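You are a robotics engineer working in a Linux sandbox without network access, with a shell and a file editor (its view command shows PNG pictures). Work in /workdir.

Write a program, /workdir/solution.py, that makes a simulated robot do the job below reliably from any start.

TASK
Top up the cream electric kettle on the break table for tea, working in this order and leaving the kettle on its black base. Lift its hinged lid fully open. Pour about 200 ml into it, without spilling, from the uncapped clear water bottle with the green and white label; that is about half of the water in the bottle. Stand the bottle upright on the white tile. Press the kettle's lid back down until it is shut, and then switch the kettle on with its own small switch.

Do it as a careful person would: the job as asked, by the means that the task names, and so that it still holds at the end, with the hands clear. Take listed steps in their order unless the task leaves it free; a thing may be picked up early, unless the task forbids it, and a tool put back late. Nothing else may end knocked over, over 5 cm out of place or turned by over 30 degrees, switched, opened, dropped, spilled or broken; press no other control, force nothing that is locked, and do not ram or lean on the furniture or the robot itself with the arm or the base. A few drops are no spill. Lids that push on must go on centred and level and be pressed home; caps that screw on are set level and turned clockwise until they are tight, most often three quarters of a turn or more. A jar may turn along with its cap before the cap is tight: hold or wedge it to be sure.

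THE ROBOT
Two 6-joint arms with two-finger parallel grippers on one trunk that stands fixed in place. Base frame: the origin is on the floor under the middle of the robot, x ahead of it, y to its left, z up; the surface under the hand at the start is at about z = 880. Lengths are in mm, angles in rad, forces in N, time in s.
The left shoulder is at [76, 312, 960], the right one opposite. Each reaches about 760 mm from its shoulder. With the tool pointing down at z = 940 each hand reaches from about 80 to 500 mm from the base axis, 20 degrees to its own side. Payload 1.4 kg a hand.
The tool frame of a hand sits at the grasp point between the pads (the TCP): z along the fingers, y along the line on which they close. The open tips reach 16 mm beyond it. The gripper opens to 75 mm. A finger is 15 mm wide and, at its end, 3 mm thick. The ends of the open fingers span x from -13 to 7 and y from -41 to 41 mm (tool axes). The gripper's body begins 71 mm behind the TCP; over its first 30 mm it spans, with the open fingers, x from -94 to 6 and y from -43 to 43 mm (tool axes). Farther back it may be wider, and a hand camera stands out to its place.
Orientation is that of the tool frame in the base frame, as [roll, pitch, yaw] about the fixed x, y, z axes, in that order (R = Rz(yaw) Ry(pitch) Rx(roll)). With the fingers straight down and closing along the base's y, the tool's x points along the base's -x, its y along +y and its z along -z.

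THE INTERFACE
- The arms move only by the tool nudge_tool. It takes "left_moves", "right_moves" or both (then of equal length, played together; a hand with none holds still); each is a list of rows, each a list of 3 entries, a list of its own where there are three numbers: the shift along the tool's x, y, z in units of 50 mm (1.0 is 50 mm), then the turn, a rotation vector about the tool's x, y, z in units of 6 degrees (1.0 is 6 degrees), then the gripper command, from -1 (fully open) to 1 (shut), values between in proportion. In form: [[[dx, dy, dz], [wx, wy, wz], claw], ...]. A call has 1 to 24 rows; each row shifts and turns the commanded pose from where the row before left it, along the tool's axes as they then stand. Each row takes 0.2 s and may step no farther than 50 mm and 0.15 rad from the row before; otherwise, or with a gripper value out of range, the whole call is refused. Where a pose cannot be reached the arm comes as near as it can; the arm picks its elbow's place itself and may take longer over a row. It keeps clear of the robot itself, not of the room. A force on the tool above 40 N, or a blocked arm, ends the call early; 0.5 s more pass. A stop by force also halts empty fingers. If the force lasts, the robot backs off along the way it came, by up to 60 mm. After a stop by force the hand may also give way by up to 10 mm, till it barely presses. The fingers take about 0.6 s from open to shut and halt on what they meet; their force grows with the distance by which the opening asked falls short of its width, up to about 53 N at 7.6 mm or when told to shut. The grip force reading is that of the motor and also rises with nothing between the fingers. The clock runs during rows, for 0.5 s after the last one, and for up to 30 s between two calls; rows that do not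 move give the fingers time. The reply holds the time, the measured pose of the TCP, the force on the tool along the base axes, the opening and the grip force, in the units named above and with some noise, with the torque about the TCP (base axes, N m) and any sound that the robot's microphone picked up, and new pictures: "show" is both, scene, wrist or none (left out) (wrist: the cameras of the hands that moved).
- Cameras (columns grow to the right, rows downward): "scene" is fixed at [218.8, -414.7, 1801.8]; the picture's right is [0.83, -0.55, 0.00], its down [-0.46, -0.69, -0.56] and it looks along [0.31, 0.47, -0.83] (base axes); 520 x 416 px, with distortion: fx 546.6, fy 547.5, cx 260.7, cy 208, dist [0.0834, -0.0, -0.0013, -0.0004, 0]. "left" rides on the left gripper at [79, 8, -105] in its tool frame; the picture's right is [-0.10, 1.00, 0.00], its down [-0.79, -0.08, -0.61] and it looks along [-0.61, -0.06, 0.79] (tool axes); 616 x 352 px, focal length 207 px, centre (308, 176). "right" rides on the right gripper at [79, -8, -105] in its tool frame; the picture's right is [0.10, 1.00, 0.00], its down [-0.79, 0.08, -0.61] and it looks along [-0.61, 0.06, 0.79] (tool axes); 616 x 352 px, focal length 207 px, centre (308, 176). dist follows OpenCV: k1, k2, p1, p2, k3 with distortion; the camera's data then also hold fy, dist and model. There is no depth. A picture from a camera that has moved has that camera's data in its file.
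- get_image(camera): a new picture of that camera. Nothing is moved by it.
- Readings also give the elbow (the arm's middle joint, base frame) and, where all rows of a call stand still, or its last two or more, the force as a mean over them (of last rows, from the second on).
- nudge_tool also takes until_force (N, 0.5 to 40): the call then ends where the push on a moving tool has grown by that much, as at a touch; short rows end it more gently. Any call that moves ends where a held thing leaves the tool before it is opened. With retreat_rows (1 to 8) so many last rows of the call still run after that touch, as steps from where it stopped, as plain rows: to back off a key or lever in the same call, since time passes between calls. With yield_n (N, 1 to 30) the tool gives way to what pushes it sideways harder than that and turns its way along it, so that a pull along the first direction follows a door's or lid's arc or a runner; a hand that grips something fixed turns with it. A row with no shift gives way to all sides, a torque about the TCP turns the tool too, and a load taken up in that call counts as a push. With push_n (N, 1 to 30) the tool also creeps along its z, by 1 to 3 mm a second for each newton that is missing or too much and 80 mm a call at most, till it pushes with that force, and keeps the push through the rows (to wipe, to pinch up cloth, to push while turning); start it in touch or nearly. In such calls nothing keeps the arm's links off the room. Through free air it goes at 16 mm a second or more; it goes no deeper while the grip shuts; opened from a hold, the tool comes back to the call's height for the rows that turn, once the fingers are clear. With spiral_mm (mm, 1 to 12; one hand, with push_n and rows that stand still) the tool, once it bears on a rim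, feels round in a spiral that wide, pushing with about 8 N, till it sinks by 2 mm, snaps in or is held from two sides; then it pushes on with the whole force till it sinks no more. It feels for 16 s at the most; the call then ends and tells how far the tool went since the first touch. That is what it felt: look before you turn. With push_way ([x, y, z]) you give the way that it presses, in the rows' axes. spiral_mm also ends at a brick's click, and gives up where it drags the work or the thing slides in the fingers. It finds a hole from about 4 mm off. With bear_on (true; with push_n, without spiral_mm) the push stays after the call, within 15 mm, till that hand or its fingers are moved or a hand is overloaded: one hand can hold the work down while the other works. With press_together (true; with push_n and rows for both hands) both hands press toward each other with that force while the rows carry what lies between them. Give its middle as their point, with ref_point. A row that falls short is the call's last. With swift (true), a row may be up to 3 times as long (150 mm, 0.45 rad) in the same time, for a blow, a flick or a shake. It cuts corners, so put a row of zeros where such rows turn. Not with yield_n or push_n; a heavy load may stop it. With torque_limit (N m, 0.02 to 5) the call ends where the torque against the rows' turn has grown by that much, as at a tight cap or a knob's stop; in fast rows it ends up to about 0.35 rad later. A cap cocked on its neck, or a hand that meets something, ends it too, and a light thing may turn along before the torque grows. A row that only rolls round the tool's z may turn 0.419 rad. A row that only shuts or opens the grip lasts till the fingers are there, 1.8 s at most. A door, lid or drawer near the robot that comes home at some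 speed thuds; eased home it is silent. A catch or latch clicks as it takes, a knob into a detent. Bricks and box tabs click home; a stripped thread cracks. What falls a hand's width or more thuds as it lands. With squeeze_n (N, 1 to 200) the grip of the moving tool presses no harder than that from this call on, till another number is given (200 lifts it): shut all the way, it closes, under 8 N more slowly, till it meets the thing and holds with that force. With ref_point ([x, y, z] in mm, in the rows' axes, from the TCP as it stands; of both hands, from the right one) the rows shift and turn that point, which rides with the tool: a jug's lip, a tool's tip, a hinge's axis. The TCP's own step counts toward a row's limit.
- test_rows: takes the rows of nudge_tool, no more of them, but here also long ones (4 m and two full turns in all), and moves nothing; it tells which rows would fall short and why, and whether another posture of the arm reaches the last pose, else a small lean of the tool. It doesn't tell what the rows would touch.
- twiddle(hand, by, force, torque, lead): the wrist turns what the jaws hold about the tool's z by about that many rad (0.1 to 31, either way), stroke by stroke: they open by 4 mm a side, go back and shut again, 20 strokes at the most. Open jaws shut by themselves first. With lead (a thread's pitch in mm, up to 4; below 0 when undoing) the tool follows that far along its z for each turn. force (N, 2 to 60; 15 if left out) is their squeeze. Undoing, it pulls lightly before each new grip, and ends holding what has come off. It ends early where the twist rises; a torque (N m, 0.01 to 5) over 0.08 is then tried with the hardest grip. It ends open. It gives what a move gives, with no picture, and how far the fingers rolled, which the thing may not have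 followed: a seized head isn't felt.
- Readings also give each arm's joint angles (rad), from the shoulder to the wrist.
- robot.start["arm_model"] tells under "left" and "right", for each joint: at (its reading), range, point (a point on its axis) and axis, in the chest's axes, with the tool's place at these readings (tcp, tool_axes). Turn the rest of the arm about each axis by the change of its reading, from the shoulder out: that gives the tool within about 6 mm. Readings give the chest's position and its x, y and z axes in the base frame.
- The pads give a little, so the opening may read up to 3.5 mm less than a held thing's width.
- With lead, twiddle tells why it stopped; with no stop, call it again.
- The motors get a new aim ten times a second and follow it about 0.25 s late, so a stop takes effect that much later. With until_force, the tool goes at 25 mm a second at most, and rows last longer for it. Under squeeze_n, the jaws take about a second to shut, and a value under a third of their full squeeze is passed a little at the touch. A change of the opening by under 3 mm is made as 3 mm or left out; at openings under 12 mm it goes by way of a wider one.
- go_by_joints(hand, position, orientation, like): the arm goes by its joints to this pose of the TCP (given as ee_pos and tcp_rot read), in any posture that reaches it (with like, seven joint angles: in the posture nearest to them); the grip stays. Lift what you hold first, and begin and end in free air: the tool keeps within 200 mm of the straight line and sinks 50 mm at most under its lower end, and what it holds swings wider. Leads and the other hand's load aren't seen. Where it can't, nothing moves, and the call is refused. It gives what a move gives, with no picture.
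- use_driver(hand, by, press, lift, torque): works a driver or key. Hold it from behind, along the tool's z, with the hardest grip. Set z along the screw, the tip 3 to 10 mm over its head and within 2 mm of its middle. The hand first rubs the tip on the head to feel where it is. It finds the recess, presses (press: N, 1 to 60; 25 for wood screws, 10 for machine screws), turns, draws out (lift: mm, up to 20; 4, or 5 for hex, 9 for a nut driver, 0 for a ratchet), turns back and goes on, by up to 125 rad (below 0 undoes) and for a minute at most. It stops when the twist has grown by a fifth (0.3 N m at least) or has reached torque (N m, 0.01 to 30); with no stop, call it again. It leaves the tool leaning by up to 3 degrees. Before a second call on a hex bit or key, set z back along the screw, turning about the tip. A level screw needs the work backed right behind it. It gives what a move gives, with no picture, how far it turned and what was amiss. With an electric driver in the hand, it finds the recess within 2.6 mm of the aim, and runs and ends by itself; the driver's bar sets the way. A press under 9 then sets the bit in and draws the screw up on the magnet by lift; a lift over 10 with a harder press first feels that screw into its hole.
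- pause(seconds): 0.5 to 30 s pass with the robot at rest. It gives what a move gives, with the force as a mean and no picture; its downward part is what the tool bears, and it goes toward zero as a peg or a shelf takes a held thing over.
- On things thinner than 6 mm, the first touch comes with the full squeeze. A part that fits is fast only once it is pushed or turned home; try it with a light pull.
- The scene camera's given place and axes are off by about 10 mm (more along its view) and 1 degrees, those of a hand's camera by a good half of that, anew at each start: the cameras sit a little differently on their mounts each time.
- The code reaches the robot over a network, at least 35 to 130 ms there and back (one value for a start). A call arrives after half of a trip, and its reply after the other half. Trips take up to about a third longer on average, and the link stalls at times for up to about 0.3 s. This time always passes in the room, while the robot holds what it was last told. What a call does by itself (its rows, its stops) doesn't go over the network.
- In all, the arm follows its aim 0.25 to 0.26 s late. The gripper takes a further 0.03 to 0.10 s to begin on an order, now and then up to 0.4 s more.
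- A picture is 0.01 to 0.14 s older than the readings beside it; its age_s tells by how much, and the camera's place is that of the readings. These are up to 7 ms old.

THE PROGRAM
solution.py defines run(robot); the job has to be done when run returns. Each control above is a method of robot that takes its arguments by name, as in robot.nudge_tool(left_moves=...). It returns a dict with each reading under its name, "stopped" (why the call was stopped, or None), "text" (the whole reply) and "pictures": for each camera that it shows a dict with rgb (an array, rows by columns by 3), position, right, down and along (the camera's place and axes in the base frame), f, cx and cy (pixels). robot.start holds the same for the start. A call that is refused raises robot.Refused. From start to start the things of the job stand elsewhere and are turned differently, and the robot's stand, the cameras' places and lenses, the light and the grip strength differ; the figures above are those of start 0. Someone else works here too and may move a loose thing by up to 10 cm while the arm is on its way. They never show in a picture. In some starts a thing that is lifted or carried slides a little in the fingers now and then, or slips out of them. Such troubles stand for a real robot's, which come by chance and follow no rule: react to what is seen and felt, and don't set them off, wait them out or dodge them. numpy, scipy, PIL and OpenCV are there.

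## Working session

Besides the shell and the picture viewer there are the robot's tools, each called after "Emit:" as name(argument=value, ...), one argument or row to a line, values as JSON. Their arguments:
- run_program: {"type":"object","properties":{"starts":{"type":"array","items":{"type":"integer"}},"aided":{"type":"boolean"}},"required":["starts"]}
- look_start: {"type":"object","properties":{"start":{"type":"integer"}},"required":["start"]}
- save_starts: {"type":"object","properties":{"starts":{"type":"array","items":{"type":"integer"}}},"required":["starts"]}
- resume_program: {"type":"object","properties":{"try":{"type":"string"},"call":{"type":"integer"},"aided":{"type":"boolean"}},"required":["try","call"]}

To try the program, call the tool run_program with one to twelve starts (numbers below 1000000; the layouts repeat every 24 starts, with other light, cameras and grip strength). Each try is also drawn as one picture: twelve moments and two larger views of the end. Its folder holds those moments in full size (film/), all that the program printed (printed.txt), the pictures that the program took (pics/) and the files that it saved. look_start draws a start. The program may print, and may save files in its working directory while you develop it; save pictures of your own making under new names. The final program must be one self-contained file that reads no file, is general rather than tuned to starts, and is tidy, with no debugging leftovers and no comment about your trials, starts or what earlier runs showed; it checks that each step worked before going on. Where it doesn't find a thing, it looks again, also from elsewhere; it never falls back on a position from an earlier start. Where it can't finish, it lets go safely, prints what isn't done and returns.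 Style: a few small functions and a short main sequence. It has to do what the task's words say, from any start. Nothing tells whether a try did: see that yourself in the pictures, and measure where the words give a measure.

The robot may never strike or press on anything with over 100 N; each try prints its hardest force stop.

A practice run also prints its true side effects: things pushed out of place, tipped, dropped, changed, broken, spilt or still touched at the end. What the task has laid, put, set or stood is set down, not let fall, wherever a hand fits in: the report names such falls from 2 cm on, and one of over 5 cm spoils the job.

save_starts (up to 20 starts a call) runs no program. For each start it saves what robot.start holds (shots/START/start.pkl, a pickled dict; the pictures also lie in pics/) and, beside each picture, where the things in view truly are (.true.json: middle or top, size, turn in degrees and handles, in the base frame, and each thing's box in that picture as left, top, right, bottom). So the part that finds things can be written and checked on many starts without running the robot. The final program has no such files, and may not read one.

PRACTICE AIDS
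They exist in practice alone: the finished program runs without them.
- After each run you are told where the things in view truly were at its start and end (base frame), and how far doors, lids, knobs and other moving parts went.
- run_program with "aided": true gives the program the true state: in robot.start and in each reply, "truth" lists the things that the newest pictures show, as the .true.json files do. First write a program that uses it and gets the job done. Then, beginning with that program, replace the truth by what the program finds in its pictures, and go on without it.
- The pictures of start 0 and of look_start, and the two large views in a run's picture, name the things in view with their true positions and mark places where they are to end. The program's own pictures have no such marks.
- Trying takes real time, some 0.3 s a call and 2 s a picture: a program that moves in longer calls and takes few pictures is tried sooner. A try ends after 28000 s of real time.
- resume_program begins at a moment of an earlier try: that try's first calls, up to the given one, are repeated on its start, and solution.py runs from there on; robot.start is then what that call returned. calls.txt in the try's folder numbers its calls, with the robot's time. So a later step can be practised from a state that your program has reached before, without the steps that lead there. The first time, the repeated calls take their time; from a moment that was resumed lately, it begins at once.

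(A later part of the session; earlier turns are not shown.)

Emit:
run_program(
  starts=[5023,6001,70010,8160,90093,410014,3316,26171,515533,1456,880027,64238],
)

```text
start 5023: the program ran to its end; ended at 432 s after 328 calls; force stops 0; side effects: none; picture: runs/031_start5023/film.png
truly, at the start (base frame, mm): kettle lid middle [721.0, 45.0, 1095.0], turned to -0.0 degrees (shut 0.0, open 82.0); water bottle middle [554.0, 143.0, 986.0], turned 84.0 degrees; kettle middle [720.0, 17.0, 994.0], turned -90.0 degrees; white wall tile middle [412.0, 42.0, 884.0], turned 166.0 degrees; kettle switch middle [623.0, -8.0, 918.0], turned to 0.0 degrees (shut 0.0, open 14.0); microwave power dial middle [300.0, -574.0, 1074.0], turned to 180.0 degrees (shut 0.0, open 180.0); microwave door middle [328.0, -344.0, 1021.0], turned to 0.0 degrees (shut 0.0, open 100.0); microwave timer dial middle [300.0, -574.0, 977.0], turned to 0.0 degrees (shut 0.0, open 300.0); enamel mug middle [440.0, 520.0, 920.0], turned -120.0 degrees; enamel mug middle [440.0, 380.0, 920.0], turned -180.0 degrees; teaspoon middle [450.0, 670.0, 887.0], turned -170.0 degrees; microwave turntable middle [494.0, -353.0, 928.0], turned to 0.0 degrees (shut 0.0, open 90.0); dish towel middle [613.0, 597.0, 881.0], its own corners [[543.0, 701.0, 881.0], [537.0, 504.0, 881.0], [675.0, 496.0, 881.0], [682.0, 693.0, 881.0]], 100% lying open; paper cup middle [620.0, 300.0, 936.0], turned -180.0 degrees
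truly, at the end (base frame, mm): kettle lid middle [722.0, 39.0, 1095.0], turned to -0.0 degrees (shut 0.0, open 82.0); water bottle middle [408.0, 45.0, 994.0], turned 90.0 degrees; kettle middle [719.0, 12.0, 994.0], turned -95.0 degrees; white wall tile middle [412.0, 42.0, 884.0], turned 166.0 degrees; kettle switch middle [622.0, -4.0, 909.0], turned to 14.0 degrees (shut 0.0, open 14.0); microwave door middle [328.0, -344.0, 1021.0], turned to 0.0 degrees (shut 0.0, open 100.0); microwave turntable middle [494.0, -353.0, 928.0], turned to 0.0 degrees (shut 0.0, open 90.0); enamel mug middle [440.0, 380.0, 920.0], turned -180.0 degrees
truly, parts that move: kettle lid turns from 0 (shut) to 82 (open) degrees: -0 at the start, -0 to 82 on the way, -0 at the end; kettle switch turns from 0 (shut) to 14 (open) degrees: 0 at the start, 0 to 14 on the way, 14 at the end; microwave power dial turns from 0 (shut) to 180 (open) degrees: 180 at the start, 180 to 180 on the way, 180 at the end; microwave door turns from 0 (shut) to 100 (open) degrees: 0 at the start, 0 to 0 on the way, 0 at the end; microwave timer dial turns from 0 (shut) to 300 (open) degrees: 0 at the start, 0 to 0 on the way, 0 at the end; microwave turntable turns from 0 (shut) to 90 (open) degrees: 0 at the start, 0 to 0 on the way, 0 at the end; radio tuning knob turns from 0 (shut) to 270 (open) degrees: 0 at the start, 0 to 0 on the way, 0 at the end; radio volume knob turns from 0 (shut) to 270 (open) degrees: 0 at the start, 0 to 0 on the way, 0 at the end
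Done: about 204 ml poured, the lid is shut and the kettle is on.

start 6001: the program ran to its end; ended at 387 s after 312 calls; force stops 0; side effects: none; picture: runs/031_start6001/film.png
truly, at the start (base frame, mm): kettle lid middle [771.0, -205.0, 1095.0], turned to -0.0 degrees (shut 0.0, open 82.0); water bottle middle [456.0, -51.0, 986.0], turned -117.0 degrees; kettle middle [770.0, -233.0, 994.0], turned -90.0 degrees; white wall tile middle [461.0, -257.0, 884.0], turned -107.0 degrees; kettle switch middle [673.0, -258.0, 918.0], turned to 0.0 degrees (shut 0.0, open 14.0); enamel mug middle [490.0, 270.0, 920.0], turned -120.0 degrees; enamel mug middle [490.0, 130.0, 920.0], turned -180.0 degrees; microwave door middle [378.0, -594.0, 1021.0], turned to 0.0 degrees (shut 0.0, open 100.0); dish towel middle [663.0, 347.0, 881.0], its own corners [[593.0, 451.0, 881.0], [587.0, 254.0, 881.0], [725.0, 246.0, 881.0], [732.0, 443.0, 881.0]], 100% lying open; ham sandwich middle [650.0, 480.0, 898.0]; paper cup middle [670.0, 50.0, 936.0], turned -180.0 degrees
truly, at the end (base frame, mm): kettle lid middle [772.0, -207.0, 1095.0], turned to -0.0 degrees (shut 0.0, open 82.0); water bottle middle [465.0, -268.0, 994.0], turned -128.0 degrees; kettle middle [771.0, -235.0, 994.0], turned -90.0 degrees; white wall tile middle [461.0, -257.0, 884.0], turned -107.0 degrees; kettle switch middle [675.0, -257.0, 909.0], turned to 14.0 degrees (shut 0.0, open 14.0); enamel mug middle [490.0, 130.0, 920.0], turned -180.0 degrees; enamel mug middle [490.0, 270.0, 920.0], turned -120.0 degrees; teaspoon middle [500.0, 420.0, 887.0], turned -170.0 degrees
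truly, parts that move: kettle lid turns from 0 (shut) to 82 (open) degrees: -0 at the start, -0 to 82 on the way, -0 at the end; kettle switch turns from 0 (shut) to 14 (open) degrees: 0 at the start, 0 to 14 on the way, 14 at the end; microwave door turns from 0 (shut) to 100 (open) degrees: 0 at the start, 0 to 0 on the way, 0 at the end; radio tuning knob turns from 0 (shut) to 270 (open) degrees: 0 at the start, 0 to 0 on the way, 0 at the end; radio volume knob turns from 0 (shut) to 270 (open) degrees: 0 at the start, 0 to 0 on the way, 0 at the end
Done: about 194 ml poured, the lid is shut and the kettle is on.

start 70010: the program ran to its end; ended at 512 s after 439 calls; force stops 0; side effects: none; picture: runs/031_start70010/film.png
truly, at the start (base frame, mm): kettle lid middle [771.0, -205.0, 1095.0], turned to -0.0 degrees (shut 0.0, open 82.0); water bottle middle [623.0, -99.0, 986.0], turned -51.0 degrees; kettle middle [770.0, -233.0, 994.0], turned -90.0 degrees; white wall tile middle [456.0, -112.0, 884.0], turned -39.0 degrees; kettle switch middle [673.0, -258.0, 918.0], turned to 0.0 degrees (shut 0.0, open 14.0); enamel mug middle [490.0, 270.0, 920.0], turned -120.0 degrees; teaspoon middle [500.0, 420.0, 887.0], turned -170.0 degrees; enamel mug middle [490.0, 130.0, 920.0], turned -180.0 degrees; microwave door middle [378.0, -594.0, 1021.0], turned to 0.0 degrees (shut 0.0, open 100.0); dish towel middle [663.0, 347.0, 881.0], its own corners [[593.0, 451.0, 881.0], [587.0, 254.0, 881.0], [725.0, 246.0, 881.0], [732.0, 443.0, 881.0]], 100% lying open; ham sandwich middle [650.0, 480.0, 898.0]; paper cup middle [670.0, 50.0, 936.0], turned -180.0 degrees
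truly, at the end (base frame, mm): kettle lid middle [772.0, -204.0, 1095.0], turned to -0.0 degrees (shut 0.0, open 82.0); water bottle middle [449.0, -112.0, 994.0], turned -61.0 degrees; kettle middle [771.0, -232.0, 994.0], turned -91.0 degrees; white wall tile middle [456.0, -112.0, 884.0], turned -39.0 degrees; kettle switch middle [675.0, -254.0, 909.0], turned to 14.0 degrees (shut 0.0, open 14.0); enamel mug middle [490.0, 130.0, 920.0], turned -180.0 degrees; enamel mug middle [490.0, 270.0, 920.0], turned -120.0 degrees; teaspoon middle [500.0, 420.0, 887.0], turned -170.0 degrees
truly, parts that move: kettle lid turns from 0 (shut) to 82 (open) degrees: -0 at the start, -0 to 82 on the way, -0 at the end; kettle switch turns from 0 (shut) to 14 (open) degrees: 0 at the start, 0 to 14 on the way, 14 at the end; microwave door turns from 0 (shut) to 100 (open) degrees: 0 at the start, 0 to 0 on the way, 0 at the end; radio tuning knob turns from 0 (shut) to 270 (open) degrees: 0 at the start, 0 to 0 on the way, 0 at the end; radio volume knob turns from 0 (shut) to 270 (open) degrees: 0 at the start, 0 to 0 on the way, 0 at the end
Done: about 220 ml poured, the lid is shut and the kettle is on.

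start 8160: the program ran to its end; ended at 396 s after 306 calls; force stops 0; side effects: none; picture: runs/031_start8160/film.png
truly, at the start (base frame, mm): kettle lid middle [721.0, -105.0, 1095.0], turned to -0.0 degrees (shut 0.0, open 82.0); water bottle middle [568.0, -82.0, 986.0], turned -78.0 degrees; kettle middle [720.0, -133.0, 994.0], turned -90.0 degrees; white wall tile middle [433.0, -68.0, 884.0], turned -130.0 degrees; kettle switch middle [623.0, -158.0, 918.0], turned to 0.0 degrees (shut 0.0, open 14.0); teaspoon middle [450.0, 520.0, 887.0], turned -170.0 degrees; enamel mug middle [440.0, 370.0, 920.0], turned -120.0 degrees; microwave door middle [328.0, -494.0, 1021.0], turned to 0.0 degrees (shut 0.0, open 100.0); enamel mug middle [440.0, 230.0, 920.0], turned -180.0 degrees; kettle base middle [720.0, -102.0, 891.0], turned -90.0 degrees; dish towel middle [613.0, 447.0, 881.0], its own corners [[543.0, 551.0, 881.0], [537.0, 354.0, 881.0], [675.0, 346.0, 881.0], [682.0, 543.0, 881.0]], 100% lying open; ham sandwich middle [600.0, 580.0, 898.0]; microwave cord middle [785.0, -330.0, 909.0]
truly, at the end (base frame, mm): kettle lid middle [722.0, -107.0, 1095.0], turned to -0.0 degrees (shut 0.0, open 82.0); water bottle middle [428.0, -72.0, 994.0], turned -71.0 degrees; kettle middle [721.0, -135.0, 994.0], turned -90.0 degrees; white wall tile middle [433.0, -68.0, 884.0], turned -130.0 degrees; kettle switch middle [626.0, -159.0, 909.0], turned to 14.0 degrees (shut 0.0, open 14.0); enamel mug middle [440.0, 230.0, 920.0], turned -180.0 degrees; microwave door middle [328.0, -494.0, 1021.0], turned to 0.0 degrees (shut 0.0, open 100.0); enamel mug middle [440.0, 370.0, 920.0], turned -120.0 degrees; paper cup middle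 [620.0, 150.0, 936.0], turned -180.0 degrees
truly, parts that move: kettle lid turns from 0 (shut) to 82 (open) degrees: -0 at the start, -0 to 82 on the way, -0 at the end; kettle switch turns from 0 (shut) to 14 (open) degrees: 0 at the start, 0 to 14 on the way, 14 at the end; microwave door turns from 0 (shut) to 100 (open) degrees: 0 at the start, 0 to 0 on the way, 0 at the end; microwave turntable turns from 0 (shut) to 90 (open) degrees: 0 at the start, 0 to 0 on the way, 0 at the end; radio tuning knob turns from 0 (shut) to 270 (open) degrees: 0 at the start, 0 to 0 on the way, 0 at the end; radio volume knob turns from 0 (shut) to 270 (open) degrees: 0 at the start, 0 to 0 on the way, 0 at the end
Done: about 192 ml poured, the lid is shut and the kettle is on.

start 90093: the program ran to its end; ended at 387 s after 304 calls; force stops 0; side effects: none; picture: runs/031_start90093/film.png
truly, at the start (base frame, mm): kettle lid middle [721.0, -155.0, 1095.0], turned to -0.0 degrees (shut 0.0, open 82.0); water bottle middle [537.0, -92.0, 986.0], turned -97.0 degrees; kettle middle [720.0, -183.0, 994.0], turned -90.0 degrees; white wall tile middle [452.0, 26.0, 884.0], turned -29.0 degrees; kettle switch middle [623.0, -208.0, 918.0], turned to 0.0 degrees (shut 0.0, open 14.0); teaspoon middle [450.0, 470.0, 887.0], turned -170.0 degrees; enamel mug middle [440.0, 320.0, 920.0], turned -120.0 degrees; microwave door middle [328.0, -544.0, 1021.0], turned to 0.0 degrees (shut 0.0, open 100.0); kettle base middle [720.0, -152.0, 891.0], turned -90.0 degrees; microwave cord middle [785.0, -380.0, 909.0]; enamel mug middle [440.0, 180.0, 920.0], turned -180.0 degrees; microwave plug middle [878.0, -330.0, 1050.0], turned -90.0 degrees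; ham sandwich middle [600.0, 530.0, 898.0]; dish towel middle [613.0, 397.0, 881.0], its own corners [[543.0, 501.0, 881.0], [537.0, 304.0, 881.0], [675.0, 296.0, 881.0], [682.0, 493.0, 881.0]], 100% lying open; kettle cord middle [849.0, -94.0, 919.0]; paper cup middle [620.0, 100.0, 936.0], turned -180.0 degrees
truly, at the end (base frame, mm): kettle lid middle [722.0, -156.0, 1095.0], turned to -0.0 degrees (shut 0.0, open 82.0); water bottle middle [450.0, 21.0, 994.0], turned -85.0 degrees; kettle middle [721.0, -184.0, 994.0], turned -90.0 degrees; white wall tile middle [452.0, 26.0, 884.0], turned -29.0 degrees; kettle switch middle [626.0, -207.0, 909.0], turned to 14.0 degrees (shut 0.0, open 14.0); enamel mug middle [440.0, 180.0, 920.0], turned -180.0 degrees; enamel mug middle [440.0, 320.0, 920.0], turned -120.0 degrees; microwave door middle [328.0, -544.0, 1021.0], turned to 0.0 degrees (shut 0.0, open 100.0); paper cup middle [620.0, 100.0, 936.0], turned -180.0 degrees
truly, parts that move: kettle lid turns from 0 (shut) to 82 (open) degrees: -0 at the start, -0 to 82 on the way, -0 at the end; kettle switch turns from 0 (shut) to 14 (open) degrees: 0 at the start, 0 to 14 on the way, 14 at the end; microwave door turns from 0 (shut) to 100 (open) degrees: 0 at the start, 0 to 0 on the way, 0 at the end; radio tuning knob turns from 0 (shut) to 270 (open) degrees: 0 at the start, 0 to 0 on the way, 0 at the end; radio volume knob turns from 0 (shut) to 270 (open) degrees: 0 at the start, 0 to 0 on the way, 0 at the end
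Done: about 198 ml poured, the lid is shut and the kettle is on.

start 410014: the program ran to its end; ended at 439 s after 351 calls; force stops 0; side effects: none; picture: runs/031_start410014/film.png
truly, at the start (base frame, mm): kettle lid middle [721.0, -205.0, 1095.0], turned to -0.0 degrees (shut 0.0, open 82.0); water bottle middle [511.0, -52.0, 986.0], turned -16.0 degrees; kettle middle [720.0, -233.0, 994.0], turned -90.0 degrees; white wall tile middle [462.0, -220.0, 884.0], turned -46.0 degrees; kettle switch middle [623.0, -258.0, 918.0], turned to 0.0 degrees (shut 0.0, open 14.0); teaspoon middle [450.0, 420.0, 887.0], turned -170.0 degrees; kettle base middle [720.0, -202.0, 891.0], turned -90.0 degrees; enamel mug middle [440.0, 270.0, 920.0], turned -120.0 degrees; microwave door middle [328.0, -594.0, 1021.0], turned to 0.0 degrees (shut 0.0, open 100.0); microwave cord middle [785.0, -430.0, 909.0]; microwave plug middle [878.0, -380.0, 1050.0], turned -90.0 degrees; paper cup middle [620.0, 50.0, 936.0], turned -180.0 degrees; ham sandwich middle [600.0, 480.0, 898.0]; kettle cord middle [849.0, -144.0, 919.0]; enamel mug middle [440.0, 130.0, 920.0], turned -180.0 degrees; dish towel middle [613.0, 347.0, 881.0], its own corners [[543.0, 451.0, 881.0], [537.0, 254.0, 881.0], [675.0, 246.0, 881.0], [682.0, 443.0, 881.0]], 100% lying open
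truly, at the end (base frame, mm): kettle lid middle [721.0, -206.0, 1095.0], turned to -0.0 degrees (shut 0.0, open 82.0); water bottle middle [460.0, -222.0, 994.0], turned -33.0 degrees; kettle middle [721.0, -234.0, 994.0], turned -90.0 degrees; white wall tile middle [462.0, -220.0, 884.0], turned -46.0 degrees; kettle switch middle [625.0, -257.0, 909.0], turned to 14.0 degrees (shut 0.0, open 14.0); enamel mug middle [440.0, 130.0, 920.0], turned -180.0 degrees; enamel mug middle [440.0, 270.0, 920.0], turned -120.0 degrees; teaspoon middle [450.0, 420.0, 887.0], turned -170.0 degrees
truly, parts that move: kettle lid turns from 0 (shut) to 82 (open) degrees: -0 at the start, -0 to 82 on the way, -0 at the end; kettle switch turns from 0 (shut) to 14 (open) degrees: 0 at the start, 0 to 14 on the way, 14 at the end; microwave door turns from 0 (shut) to 100 (open) degrees: 0 at the start, 0 to 0 on the way, 0 at the end; radio tuning knob turns from 0 (shut) to 270 (open) degrees: 0 at the start, 0 to 0 on the way, 0 at the end; radio volume knob turns from 0 (shut) to 270 (open) degrees: 0 at the start, 0 to 0 on the way, 0 at the end
Done: about 192 ml poured, the lid is shut and the kettle is on.

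start 3316: the program ran to its end; ended at 386 s after 308 calls; force stops 0; side effects: none; picture: runs/031_start3316/film.png
truly, at the start (base frame, mm): kettle lid middle [721.0, -205.0, 1095.0], turned to -0.0 degrees (shut 0.0, open 82.0); water bottle middle [540.0, -171.0, 986.0], turned -142.0 degrees; kettle middle [720.0, -233.0, 994.0], turned -90.0 degrees; white wall tile middle [361.0, -157.0, 884.0], turned 116.0 degrees; kettle switch middle [623.0, -258.0, 918.0], turned to 0.0 degrees (shut 0.0, open 14.0); enamel mug middle [440.0, 270.0, 920.0], turned -120.0 degrees; teaspoon middle [450.0, 420.0, 887.0], turned -170.0 degrees; enamel mug middle [440.0, 130.0, 920.0], turned -180.0 degrees; kettle base middle [720.0, -202.0, 891.0], turned -90.0 degrees; microwave door middle [328.0, -594.0, 1021.0], turned to 0.0 degrees (shut 0.0, open 100.0); microwave cord middle [785.0, -430.0, 909.0]; dish towel middle [613.0, 347.0, 881.0], its own corners [[543.0, 451.0, 881.0], [537.0, 254.0, 881.0], [675.0, 246.0, 881.0], [682.0, 443.0, 881.0]], 100% lying open; paper cup middle [620.0, 50.0, 936.0], turned -180.0 degrees; microwave plug middle [878.0, -380.0, 1050.0], turned -90.0 degrees; kettle cord middle [849.0, -144.0, 919.0]; kettle plug middle [878.0, -110.0, 1050.0], turned -90.0 degrees
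truly, at the end (base frame, mm): kettle lid middle [721.0, -205.0, 1095.0], turned to -0.0 degrees (shut 0.0, open 82.0); water bottle middle [363.0, -158.0, 994.0], turned -134.0 degrees; kettle middle [720.0, -233.0, 994.0], turned -90.0 degrees; white wall tile middle [361.0, -157.0, 884.0], turned 116.0 degrees; kettle switch middle [625.0, -256.0, 908.0], turned to 14.0 degrees (shut 0.0, open 14.0); enamel mug middle [440.0, 130.0, 920.0], turned -180.0 degrees; enamel mug middle [440.0, 270.0, 920.0], turned -120.0 degrees; teaspoon middle [450.0, 420.0, 887.0], turned -170.0 degrees; paper cup middle [620.0, 50.0, 936.0], turned -180.0 degrees
truly, parts that move: kettle lid turns from 0 (shut) to 82 (open) degrees: -0 at the start, -0 to 82 on the way, -0 at the end; kettle switch turns from 0 (shut) to 14 (open) degrees: 0 at the start, 0 to 14 on the way, 14 at the end; microwave door turns from 0 (shut) to 100 (open) degrees: 0 at the start, 0 to 0 on the way, 0 at the end; radio tuning knob turns from 0 (shut) to 270 (open) degrees: 0 at the start, 0 to 0 on the way, 0 at the end; radio volume knob turns from 0 (shut) to 270 (open) degrees: 0 at the start, 0 to 0 on the way, 0 at the end
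Done: about 193 ml poured, the lid is shut and the kettle is on.

start 26171: the program ran to its end; ended at 400 s after 315 calls; force stops 0; side effects: none; picture: runs/031_start26171/film.png
truly, at the start (base frame, mm): kettle lid middle [721.0, -155.0, 1095.0], turned to -0.0 degrees (shut 0.0, open 82.0); water bottle middle [524.0, -68.0, 986.0], turned -76.0 degrees; kettle middle [720.0, -183.0, 994.0], turned -90.0 degrees; white wall tile middle [366.0, -132.0, 884.0], turned 63.0 degrees; kettle switch middle [623.0, -208.0, 918.0], turned to 0.0 degrees (shut 0.0, open 14.0); teaspoon middle [450.0, 470.0, 887.0], turned -170.0 degrees; enamel mug middle [440.0, 320.0, 920.0], turned -120.0 degrees; microwave turntable middle [494.0, -553.0, 928.0], turned to 0.0 degrees (shut 0.0, open 90.0); microwave door middle [328.0, -544.0, 1021.0], turned to 0.0 degrees (shut 0.0, open 100.0); kettle base middle [720.0, -152.0, 891.0], turned -90.0 degrees; microwave cord middle [785.0, -380.0, 909.0]; enamel mug middle [440.0, 180.0, 920.0], turned -180.0 degrees; microwave plug middle [878.0, -330.0, 1050.0], turned -90.0 degrees; ham sandwich middle [600.0, 530.0, 898.0]; dish towel middle [613.0, 397.0, 881.0], its own corners [[543.0, 501.0, 881.0], [537.0, 304.0, 881.0], [675.0, 296.0, 881.0], [682.0, 493.0, 881.0]], 100% lying open; kettle cord middle [849.0, -94.0, 919.0]
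truly, at the end (base frame, mm): kettle lid middle [722.0, -157.0, 1095.0], turned to -0.0 degrees (shut 0.0, open 82.0); water bottle middle [363.0, -134.0, 994.0], turned -71.0 degrees; kettle middle [720.0, -185.0, 994.0], turned -92.0 degrees; white wall tile middle [366.0, -132.0, 884.0], turned 63.0 degrees; kettle switch middle [624.0, -206.0, 909.0], turned to 14.0 degrees (shut 0.0, open 14.0); enamel mug middle [440.0, 180.0, 920.0], turned -180.0 degrees; enamel mug middle [440.0, 320.0, 920.0], turned -120.0 degrees; microwave door middle [328.0, -544.0, 1021.0], turned to 0.0 degrees (shut 0.0, open 100.0); paper cup middle [620.0, 100.0, 936.0], turned -180.0 degrees; teaspoon middle [450.0, 470.0, 887.0], turned -170.0 degrees
truly, parts that move: kettle lid turns from 0 (shut) to 82 (open) degrees: -0 at the start, -0 to 82 on the way, -0 at the end; kettle switch turns from 0 (shut) to 14 (open) degrees: 0 at the start, 0 to 14 on the way, 14 at the end; microwave turntable turns from 0 (shut) to 90 (open) degrees: 0 at the start, 0 to 0 on the way, 0 at the end; microwave door turns from 0 (shut) to 100 (open) degrees: 0 at the start, 0 to 0 on the way, 0 at the end; radio tuning knob turns from 0 (shut) to 270 (open) degrees: 0 at the start, 0 to 0 on the way, 0 at the end; radio volume knob turns from 0 (shut) to 270 (open) degrees: 0 at the start, 0 to 0 on the way, 0 at the end
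Done: about 192 ml poured, the lid is shut and the kettle is on.

start 515533: the program ran to its end; ended at 404 s after 314 calls; force stops 0; side effects: none; picture: runs/031_start515533/film.png
truly, at the start (base frame, mm): kettle lid middle [721.0, -255.0, 1095.0], turned to -0.0 degrees (shut 0.0, open 82.0); water bottle middle [589.0, -99.0, 986.0], turned 88.0 degrees; kettle middle [720.0, -283.0, 994.0], turned -90.0 degrees; white wall tile middle [408.0, -86.0, 884.0], turned -43.0 degrees; kettle switch middle [623.0, -308.0, 918.0], turned to 0.0 degrees (shut 0.0, open 14.0); enamel mug middle [440.0, 220.0, 920.0], turned -120.0 degrees; teaspoon middle [450.0, 370.0, 887.0], turned -170.0 degrees; kettle base middle [720.0, -252.0, 891.0], turned -90.0 degrees; enamel mug middle [440.0, 80.0, 920.0], turned -180.0 degrees; paper cup middle [620.0, 0.0, 936.0], turned -180.0 degrees; dish towel middle [613.0, 297.0, 881.0], its own corners [[543.0, 401.0, 881.0], [537.0, 204.0, 881.0], [675.0, 196.0, 881.0], [682.0, 393.0, 881.0]], 100% lying open; ham sandwich middle [600.0, 430.0, 898.0]; microwave cord middle [785.0, -480.0, 909.0]; microwave door middle [328.0, -644.0, 1021.0], turned to 0.0 degrees (shut 0.0, open 100.0); kettle cord middle [849.0, -194.0, 919.0]; microwave plug middle [878.0, -430.0, 1050.0], turned -90.0 degrees
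truly, at the end (base frame, mm): kettle lid middle [722.0, -257.0, 1095.0], turned to -0.0 degrees (shut 0.0, open 82.0); water bottle middle [404.0, -88.0, 994.0], turned 33.0 degrees; kettle middle [721.0, -285.0, 994.0], turned -92.0 degrees; white wall tile middle [408.0, -86.0, 884.0], turned -43.0 degrees; kettle switch middle [625.0, -306.0, 909.0], turned to 14.0 degrees (shut 0.0, open 14.0); enamel mug middle [440.0, 220.0, 920.0], turned -120.0 degrees; enamel mug middle [440.0, 80.0, 920.0], turned -180.0 degrees; teaspoon middle [450.0, 370.0, 887.0], turned -170.0 degrees
truly, parts that move: kettle lid turns from 0 (shut) to 82 (open) degrees: -0 at the start, -0 to 82 on the way, -0 at the end; kettle switch turns from 0 (shut) to 14 (open) degrees: 0 at the start, 0 to 14 on the way, 14 at the end; microwave door turns from 0 (shut) to 100 (open) degrees: 0 at the start, 0 to 0 on the way, 0 at the end; radio tuning knob turns from 0 (shut) to 270 (open) degrees: 0 at the start, 0 to 0 on the way, 0 at the end; radio volume knob turns from 0 (shut) to 270 (open) degrees: 0 at the start, 0 to 0 on the way, 0 at the end
Done: about 186 ml poured, the lid is shut and the kettle is on.

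start 1456: the program ran to its end; ended at 397 s after 308 calls; force stops 0; side effects: none; picture: runs/031_start1456/film.png
truly, at the start (base frame, mm): kettle lid middle [721.0, -155.0, 1095.0], turned to -0.0 degrees (shut 0.0, open 82.0); water bottle middle [503.0, 46.0, 986.0], turned 169.0 degrees; kettle middle [720.0, -183.0, 994.0], turned -90.0 degrees; white wall tile middle [489.0, -140.0, 884.0], turned 133.0 degrees; kettle switch middle [623.0, -208.0, 918.0], turned to 0.0 degrees (shut 0.0, open 14.0); teaspoon middle [450.0, 470.0, 887.0], turned -170.0 degrees; enamel mug middle [440.0, 320.0, 920.0], turned -120.0 degrees; microwave door middle [328.0, -544.0, 1021.0], turned to 0.0 degrees (shut 0.0, open 100.0); kettle base middle [720.0, -152.0, 891.0], turned -90.0 degrees; microwave cord middle [785.0, -380.0, 909.0]; microwave plug middle [878.0, -330.0, 1050.0], turned -90.0 degrees; enamel mug middle [440.0, 180.0, 920.0], turned -180.0 degrees; ham sandwich middle [600.0, 530.0, 898.0]; dish towel middle [613.0, 397.0, 881.0], its own corners [[543.0, 501.0, 881.0], [537.0, 304.0, 881.0], [675.0, 296.0, 881.0], [682.0, 493.0, 881.0]], 100% lying open; kettle cord middle [849.0, -94.0, 919.0]; paper cup middle [620.0, 100.0, 936.0], turned -180.0 degrees
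truly, at the end (base frame, mm): kettle lid middle [723.0, -158.0, 1095.0], turned to -0.0 degrees (shut 0.0, open 82.0); water bottle middle [488.0, -143.0, 994.0], turned 152.0 degrees; kettle middle [721.0, -186.0, 994.0], turned -93.0 degrees; white wall tile middle [489.0, -140.0, 884.0], turned 133.0 degrees; kettle switch middle [625.0, -205.0, 909.0], turned to 14.0 degrees (shut 0.0, open 14.0); enamel mug middle [440.0, 180.0, 920.0], turned -180.0 degrees; enamel mug middle [440.0, 320.0, 920.0], turned -120.0 degrees; microwave door middle [328.0, -544.0, 1021.0], turned to 0.0 degrees (shut 0.0, open 100.0); paper cup middle [620.0, 100.0, 936.0], turned -180.0 degrees
truly, parts that move: kettle lid turns from 0 (shut) to 82 (open) degrees: -0 at the start, -0 to 82 on the way, -0 at the end; kettle switch turns from 0 (shut) to 14 (open) degrees: 0 at the start, 0 to 14 on the way, 14 at the end; microwave door turns from 0 (shut) to 100 (open) degrees: 0 at the start, 0 to 0 on the way, 0 at the end; radio tuning knob turns from 0 (shut) to 270 (open) degrees: 0 at the start, 0 to 0 on the way, 0 at the end; radio volume knob turns from 0 (shut) to 270 (open) degrees: 0 at the start, 0 to 0 on the way, 0 at the end
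Done: about 188 ml poured, the lid is shut and the kettle is on.

start 880027: the program ran to its end; ended at 415 s after 306 calls; force stops 0; side effects: none; picture: runs/031_start880027/film.png
truly, at the start (base frame, mm): kettle lid middle [721.0, -155.0, 1095.0], turned to -0.0 degrees (shut 0.0, open 82.0); water bottle middle [518.0, -45.0, 986.0], turned 115.0 degrees; kettle middle [720.0, -183.0, 994.0], turned -90.0 degrees; white wall tile middle [443.0, -153.0, 884.0], turned -180.0 degrees; kettle switch middle [623.0, -208.0, 918.0], turned to 0.0 degrees (shut 0.0, open 14.0); teaspoon middle [450.0, 470.0, 887.0], turned -170.0 degrees; enamel mug middle [440.0, 320.0, 920.0], turned -120.0 degrees; microwave door middle [328.0, -544.0, 1021.0], turned to 0.0 degrees (shut 0.0, open 100.0); kettle base middle [720.0, -152.0, 891.0], turned -90.0 degrees; microwave cord middle [785.0, -380.0, 909.0]; enamel mug middle [440.0, 180.0, 920.0], turned -180.0 degrees; microwave plug middle [878.0, -330.0, 1050.0], turned -90.0 degrees; ham sandwich middle [600.0, 530.0, 898.0]; dish towel middle [613.0, 397.0, 881.0], its own corners [[543.0, 501.0, 881.0], [537.0, 304.0, 881.0], [675.0, 296.0, 881.0], [682.0, 493.0, 881.0]], 100% lying open; kettle cord middle [849.0, -94.0, 919.0]; paper cup middle [620.0, 100.0, 936.0], turned -180.0 degrees
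truly, at the end (base frame, mm): kettle lid middle [723.0, -157.0, 1095.0], turned to -0.0 degrees (shut 0.0, open 82.0); water bottle middle [436.0, -162.0, 994.0], turned 99.0 degrees; kettle middle [721.0, -185.0, 994.0], turned -92.0 degrees; white wall tile middle [443.0, -153.0, 884.0], turned -180.0 degrees; kettle switch middle [625.0, -205.0, 909.0], turned to 14.0 degrees (shut 0.0, open 14.0); enamel mug middle [440.0, 180.0, 920.0], turned -180.0 degrees; enamel mug middle [440.0, 320.0, 920.0], turned -120.0 degrees; microwave door middle [328.0, -544.0, 1021.0], turned to 0.0 degrees (shut 0.0, open 100.0); paper cup middle [620.0, 100.0, 936.0], turned -180.0 degrees
truly, parts that move: kettle lid turns from 0 (shut) to 82 (open) degrees: -0 at the start, -0 to 82 on the way, -0 at the end; kettle switch turns from 0 (shut) to 14 (open) degrees: 0 at the start, 0 to 14 on the way, 14 at the end; microwave door turns from 0 (shut) to 100 (open) degrees: 0 at the start, 0 to 0 on the way, 0 at the end; radio tuning knob turns from 0 (shut) to 270 (open) degrees: 0 at the start, 0 to 0 on the way, 0 at the end; radio volume knob turns from 0 (shut) to 270 (open) degrees: 0 at the start, 0 to 0 on the way, 0 at the end
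Done: about 190 ml poured, the lid is shut and the kettle is on.

start 64238: the program ran to its end; ended at 402 s after 309 calls; force stops 0; side effects: none; picture: runs/031_start64238/film.png
truly, at the start (base frame, mm): kettle lid middle [721.0, -105.0, 1095.0], turned to -0.0 degrees (shut 0.0, open 82.0); water bottle middle [533.0, -66.0, 986.0], turned 72.0 degrees; kettle middle [720.0, -133.0, 994.0], turned -90.0 degrees; white wall tile middle [506.0, 46.0, 884.0], turned -3.0 degrees; kettle switch middle [623.0, -158.0, 918.0], turned to 0.0 degrees (shut 0.0, open 14.0); teaspoon middle [450.0, 520.0, 887.0], turned -170.0 degrees; enamel mug middle [440.0, 370.0, 920.0], turned -120.0 degrees; microwave door middle [328.0, -494.0, 1021.0], turned to 0.0 degrees (shut 0.0, open 100.0); enamel mug middle [440.0, 230.0, 920.0], turned -180.0 degrees; kettle base middle [720.0, -102.0, 891.0], turned -90.0 degrees; dish towel middle [613.0, 447.0, 881.0], its own corners [[543.0, 551.0, 881.0], [537.0, 354.0, 881.0], [675.0, 346.0, 881.0], [682.0, 543.0, 881.0]], 100% lying open; ham sandwich middle [600.0, 580.0, 898.0]; microwave cord middle [785.0, -330.0, 909.0]; paper cup middle [620.0, 150.0, 936.0], turned -180.0 degrees
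truly, at the end (base frame, mm): kettle lid middle [722.0, -106.0, 1095.0], turned to -0.0 degrees (shut 0.0, open 82.0); water bottle middle [507.0, 41.0, 994.0], turned 84.0 degrees; kettle middle [721.0, -134.0, 994.0], turned -91.0 degrees; white wall tile middle [506.0, 46.0, 884.0], turned -3.0 degrees; kettle switch middle [625.0, -156.0, 909.0], turned to 14.0 degrees (shut 0.0, open 14.0); enamel mug middle [440.0, 230.0, 920.0], turned -180.0 degrees; microwave door middle [328.0, -494.0, 1021.0], turned to 0.0 degrees (shut 0.0, open 100.0); enamel mug middle [440.0, 370.0, 920.0], turned -120.0 degrees; paper cup middle [620.0, 150.0, 936.0], turned -180.0 degrees
truly, parts that move: kettle lid turns from 0 (shut) to 82 (open) degrees: -0 at the start, -0 to 82 on the way, -0 at the end; kettle switch turns from 0 (shut) to 14 (open) degrees: 0 at the start, 0 to 14 on the way, 14 at the end; microwave door turns from 0 (shut) to 100 (open) degrees: 0 at the start, 0 to 0 on the way, 0 at the end; radio tuning knob turns from 0 (shut) to 270 (open) degrees: 0 at the start, 0 to 0 on the way, 0 at the end; radio volume knob turns from 0 (shut) to 270 (open) degrees: 0 at the start, 0 to 0 on the way, 0 at the end
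Done: about 197 ml poured, the lid is shut and the kettle is on.
```

```bash
cd /workdir && cmp final.py solution.py && md5sum solution.py && ls runs | grep '^031' && wc -l solution.py && cat dev/audit.py
```

```text
7862ad96cba97fab178d9cd47ae7bbdd  solution.py
031_start1456
031_start26171
031_start3316
031_start410014
031_start5023
031_start515533
031_start6001
031_start64238
031_start70010
031_start8160
031_start880027
031_start90093
1179 solution.py
import sys,json,glob,os
__name__='x'; exec(open('/workdir/dev/level.py').read()); np.set_printoptions(precision=1,suppress=True,linewidth=200)
import pickle
L=pickle.load(open('/workdir/runs/023_start0/log.pkl','rb')); R=type('R',(),{})(); R.start=L[0]; c=Cell(R)
def view(p):
    j=json.load(open(p[:-4]+'.json')); return View(p.split('_')[-1][:-4],dict(j,rgb=cv2.imread(p)[...,::-1]))
for d in sorted(glob.glob('/workdir/runs/024_*')+glob.glob('/workdir/runs/025_*')):
    calls=[l.split()[-1] for l in open(d+'/calls.txt')]; pics=sorted(p for p in glob.glob(d+'/pics/*.png') if '000_' not in p)
    gi=[i for i,k in enumerate(calls) if k=='get_image']; assert len(gi)==len(pics)
    first=[n for n,i in enumerate(gi) if calls[i-1]=='nudge_tool' and calls[i+1:i+4]==['go_by_joints']*3][-1]
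    v=view(pics[first]); hold=inv(GRIP); c.label=c.label_prints(v,hold[None])[0]; o=[]
    for n in range(first+1,len(gi)):
        if calls[gi[n]-1]=='nudge_tool': break
        if calls[gi[n]-1]!='go_by_joints' or v.side not in pics[n]: continue
        ok=c.track_bottle(view(pics[n])); o.append(f"{(place(GRIP@c.carried['bottle'][1],[90*Z])[0]-90*Z)[2]:.0f}" if ok else '?')
    print(d[14:],v.side,' '.join(o))
```

```bash
cd /workdir && for d in runs/031_start70010 runs/031_start410014 runs/031_start5023; do echo == $d; ls $d | head -20; cat $d/printed.txt; head -5 $d/calls.txt | cut -c1-250; done
```

```text
== runs/031_start70010
calls.txt
film
film.png
pics
printed.txt
solution.py
Done: about 220 ml poured, the lid is shut and the kettle is on.
1 4.0 s nudge_tool
2 7.9 s nudge_tool
3 10.5 s nudge_tool
4 11.3 s go_by_joints
5 13.5 s nudge_tool
== runs/031_start410014
calls.txt
film
film.png
pics
printed.txt
solution.py
Done: about 192 ml poured, the lid is shut and the kettle is on.
1 3.6 s nudge_tool
2 6.8 s nudge_tool
3 10.9 s nudge_tool
4 11.7 s go_by_joints
5 13.8 s nudge_tool
== runs/031_start5023
calls.txt
film
film.png
pics
printed.txt
solution.py
Done: about 204 ml poured, the lid is shut and the kettle is on.
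1 3.6 s nudge_tool
2 6.3 s nudge_tool
3 10.5 s nudge_tool
4 11.2 s go_by_joints
5 14.6 s nudge_tool
```

```bash
cd /workdir && for d in runs/031_start*; do echo == $d $(wc -l < $d/calls.txt); awk '{k=substr($NF,1,2); if(k=="nu")k="n"; else if(k=="go")k="J"; else if(k=="ge")k="I"; else if(k=="pa")k="P"; else if(k=="te")k="t"; printf "%s",k} END{print ""}' $d/calls.txt; done; sed 's#sorted(glob.glob(.*#sorted(glob.glob("/workdir/runs/031_*")):#' dev/audit.py > dev/audit31.py && python3 dev/audit31.py
```

```text
== runs/031_start1456 308
nnnJnJIInJnJIInJnJIInJnJIInJnJIInJInnnnnnnnnnnnnnnnJIIIInIInJIInnIInnnIJJJJJJIIJJJJJJJJJJJJJJJJJJJJJJJJJJJJIIJJJJJJIIJJJJJJJJJJJJJJJJJJJJJPJJJJJJJJJJJIIJJJJJJJJJJJJJJJJJJJJJJJIIJJJJJJIIJJJJJJJJJJJJJJJJJJJJJJJPJJJJJJJJJJJJIIJJJJJJJJJJJJJJJJJJJJJJJIIJJJJJJIIJJJJJJnJnnIInJIInnJInnnnnnnnnnnnnnJIInJInnnnnnnnnInJ
== runs/031_start26171 315
nnnJnJIInJnJIInJnJIInJnJIInJnJIInJInnnnnnnnnnnnnnnnnnnJIIIInIInJIInnnIInnnnIJJJJJJIIJJJJJJJJJJJJJJJJJJJJJJJJJJIIJJJJJJIIJJJJJJJJJJJJJJJJJJJJJJPJJJJJJJJJJJIIJJJJJJJJJJJJJJJJJJJJJJJIIJJJJJJIIJJJJJJJJJJJJJJJJJJJJJJJPJJJJJJJJJJJJIIJJJJJJJJJJJJJJJJJJJJJJJIIJJJJJJJJJIIJJJJnJnnIInJIInnJInnnnnnnnnnnnnnJIInJInnnnnnnnnnnInJ
== runs/031_start3316 308
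nnnJnJIInJnJIInJnJIInJnJIInJnJIInJInnnnnnnnnnnnnnnnJIIIInIInJIInnIInnnIJJJJJJIIJJJJJJJJJJJJJJJJJJJJJJJJJJJIIJJJJJJIIJJJJJJJJJJJJJJJJJJJJJJPJJJJJJJJJJJIIJJJJJJJJJJJJJJJJJJJJJJJIIJJJJJJIIJJJJJJJJJJJJJJJJJJJJJPJJJJJJJJJJJIIJJJJJJJJJJJJJJJJJJJJJJJIIJJJJJJJJJIIJJJJnJnnIInJIInnJInnnnnnnnnnnnnnnnnJIInJInnnnnnnnInJ
== runs/031_start410014 351
nnnJnJIInJnJIInJnJIInJnJIInJnJIInJInnnnnnnnnnnnnnnnnJIIIInIInJIInnIInnnIJJJJJPJnnJnJJnJnJnJIInJnJIIIIIInJIInnIInnnIJJJJJJIIJJJJJJJJJJJJJJJJJJJJJJJJJJJIIJJJJJJIIJJJJJJJJJJJJJJJJJJJJJPJJJJJJJJJJJIIJJJJJJJJJJJJJJJJJJJJJJJIIJJJJJJIIJJJJJJJJJJJJJJJJJJJJJJPJJJJJJJJJJJIIJJJJJJJJJJJJJJJJJJJJJJJIIJJJJJJJJIIJJJJJnJnnIInJIInnJInnnnnnnnnnnnnnnnJIInJInnnnnnnnInJ
== runs/031_start5023 328
nnnJnJIInJnJIInJnJIInJnJIInJnJIInJInnnnnnnnnnnnnnJIIIInIInJIInnIInnnIJJJJJJIIJJJJJJJJJJJJJJJJJJJJJJJJJJJJIIJJJJJJIIJJJJJJJJJJJJJJJJJJJJJPJJJJJJJJJJJIIJJJJJJJJJJJJJJJJJJJJJJJIIJJJJJJIIJJJJJJJJJJJJJJJJJJJJJPJJJJJJJJJJJJIIJJJJJJJJJJJJJJJJJJJJJJJIIJJJJJJJJJIIJJJJJnJnnIInJIInJInnnnnnnnnnnnnnnnJnJInnnnnnnnnnnnnnnJIInJInnnnnnnnnnnInJ
== runs/031_start515533 314
nnnJnJIInJnJIInJnJIInJnJIInJnJIInJInnnnnnnnnnnnnnnnnnnJIIIInIInnJIInnnIInnIJJJJJJIIJJJJJJJJJJJJJJJJJJJJJJJJJJJJIIJJJJJJIIJJJJJJJJJJJJJJJJJJJJJJPJJJJJJJJJJJIIJJJJJJJJJJJJJJJJJJJJJJJIIJJJJJJIIJJJJJJJJJJJJJJJJJJJJJPJJJJJJJJJJJIIJJJJJJJJJJJJJJJJJJJJJJJIIJJJJJJJIIJJJJJnJnnIInJIInnJInnnnnnnnnnnnnnnJIInJInnnnnnnnnnnnInJ
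== runs/031_start6001 312
nnnJnJIInJnJIInJnJIInJnJIInJnJIInJInnnnnnnnnnnnnnnnnnJIIIInIInJIInnIInnIJJJJJJIIJJJJJJJJJJJJJJJJJJJJJJJJJJJJJIIJJJJJJIIJJJJJJJJJJJJJJJJJJJJJJPJJJJJJJJJJJIIJJJJJJJJJJJJJJJJJJJJJJJIIJJJJJJIIJJJJJJJJJJJJJJJJJJJJJJPJJJJJJJJJJJJIIJJJJJJJJJJJJJJJJJJJJJJJJIIJJJJJJJJIIJJJJJJnJnnIInJIInnJInnnnnnnnnnnnnnJIInJInnnnnnnnInJ
== runs/031_start64238 309
nnnJnJIInJnJIInJnJIInJnJIInJnJIInJInnnnnnnnnnnnnnnnnJIIIInIInJIInnIInnnnIJJJJJJIIJJJJJJJJJJJJJJJJJJJJJJJJJJIIJJJJJJIIJJJJJJJJJJJJJJJJJJJJJJPJJJJJJJJJJJIIJJJJJJJJJJJJJJJJJJJJJJJIIJJJJJJIIJJJJJJJJJJJJJJJJJJJJJJPJJJJJJJJJJJJIIJJJJJJJJJJJJJJJJJJJJJJJIIJJJJJIIJJJJJnJnnIInJIInnJInnnnnnnnnnnnnnnnJIInJInnnnnnnnnnInJ
== runs/031_start70010 439
nnnJnJIInJnJIInJnJIInJnJIInJnJIInJInnnnnnnnnnnnnnnJIIIInIInJIInnnIInnnIJJJJJJJIIJJJJJJJJJJJJJJJJJJJJJJJJJJJIIJJJJJJIIJJJJJJJJJJJJJJJJJJJJJJPJJJJJJJJJJJIIJJJJJJJJJJJJJJJJJJJJJJJJIIJJJJJJIIJJJJJJJJJJJJJJJJJJJJJJPJJJJJJJJJJJIIPJJJJJJJJJJJnJnnJnJJnJnJnJIInJnJIIIIIInJIInnIInnnIJJJJJJIIJJJJJJJJJJJJJJJJJJJJJJJJJJIIJJJJJJIIJJJJJJJJJJJJJJJJJJJJJPJJJJJJJJJJJJIIJJJJJJJJJJJJJJJJJJJJJJJJIIJJJJJJJIIJJJJJJnJnnIInJIInnJInnnnnnnnnnnnnnnJIInJInnnnnnnInJ
== runs/031_start8160 306
nnnJnJIInJnJIInJnJIInJnJIInJnJIInJInnnnnnnnnnnnnnnJIIIInIInJIInnIInnnIJJJJJJIIJJJJJJJJJJJJJJJJJJJJJJJJJJJIIJJJJJJIIJJJJJJJJJJJJJJJJJJJJJJPJJJJJJJJJJJIIJJJJJJJJJJJJJJJJJJJJJJJIIJJJJJJIIJJJJJJJJJJJJJJJJJJJJJJJPJJJJJJJJJJJJIIJJJJJJJJJJJJJJJJJJJJJJJIIJJJJJJJIIJJJJJnJnnIInJIInnJInnnnnnnnnnnnnnJIInJInnnnnnnnInJ
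== runs/031_start880027 306
nnnJnJIInJnJIInJnJIInJnJIInJnJIInJInnnnnnnnnnnnnnnnJIIIInIInJIInnIInnnIJJJJJJIIJJJJJJJJJJJJJJJJJJJJJJJJJJIIJJJJJJIIJJJJJJJJJJJJJJJJJJJJJJPJJJJJJJJJJJIIJJJJJJJJJJJJJJJJJJJJJJJIIJJJJJJIIJJJJJJJJJJJJJJJJJJJJJJPJJJJJJJJJJJJIIJJJJJJJJJJJJJJJJJJJJJJJIIJJJJJJJIIJJJJJnJnnIInJIInnJInnnnnnnnnnnnnnJIInJInnnnnnnnnInJ
== runs/031_start90093 304
nnnJnJIInJnJIInJnJIInJnJIInJnJIInJInnnnnnnnnnnnnnnJIIIInIInJIInnIInnnIJJJJJJIIJJJJJJJJJJJJJJJJJJJJJJJJJJJIIJJJJJJIIJJJJJJJJJJJJJJJJJJJJJJPJJJJJJJJJJJIIJJJJJJJJJJJJJJJJJJJJJJJIIJJJJJJIIJJJJJJJJJJJJJJJJJJJJJPJJJJJJJJJJJIIJJJJJJJJJJJJJJJJJJJJJJJIIJJJJJJJIIJJJJJnJnnIInJIInnJInnnnnnnnnnnnnnnJIInJInnnnnnnnInJ
031_start1456 right 0 0 0 0 0 0 0 0 0
031_start26171 right 0 0 0 0 0 0 0 0 0
031_start3316 right 0 0 0 0 0 0 0 -2 -2
031_start410014 right 0 0 -2 -2 -2 -2 -2 -2 -2
031_start5023 left 0 0 0 0 0 0 -3 2 1
031_start515533 right 0 2 -1 2 2 2 1 -5 -5
031_start6001 right 0 -3 1 -3 -2 -3 -2 -2 -2
031_start64238 right 0 0 1 0 -0 0 0 -1 -1
031_start70010 right 0 -0 -0 -5 -5 -5
031_start8160 right 0 0 0 0 0 0 0 0 0
031_start880027 right 0 0 0 -1 -1 -1 -12 -15 -15
031_start90093 right 0 0 0 0 0 0 0 0 0
```

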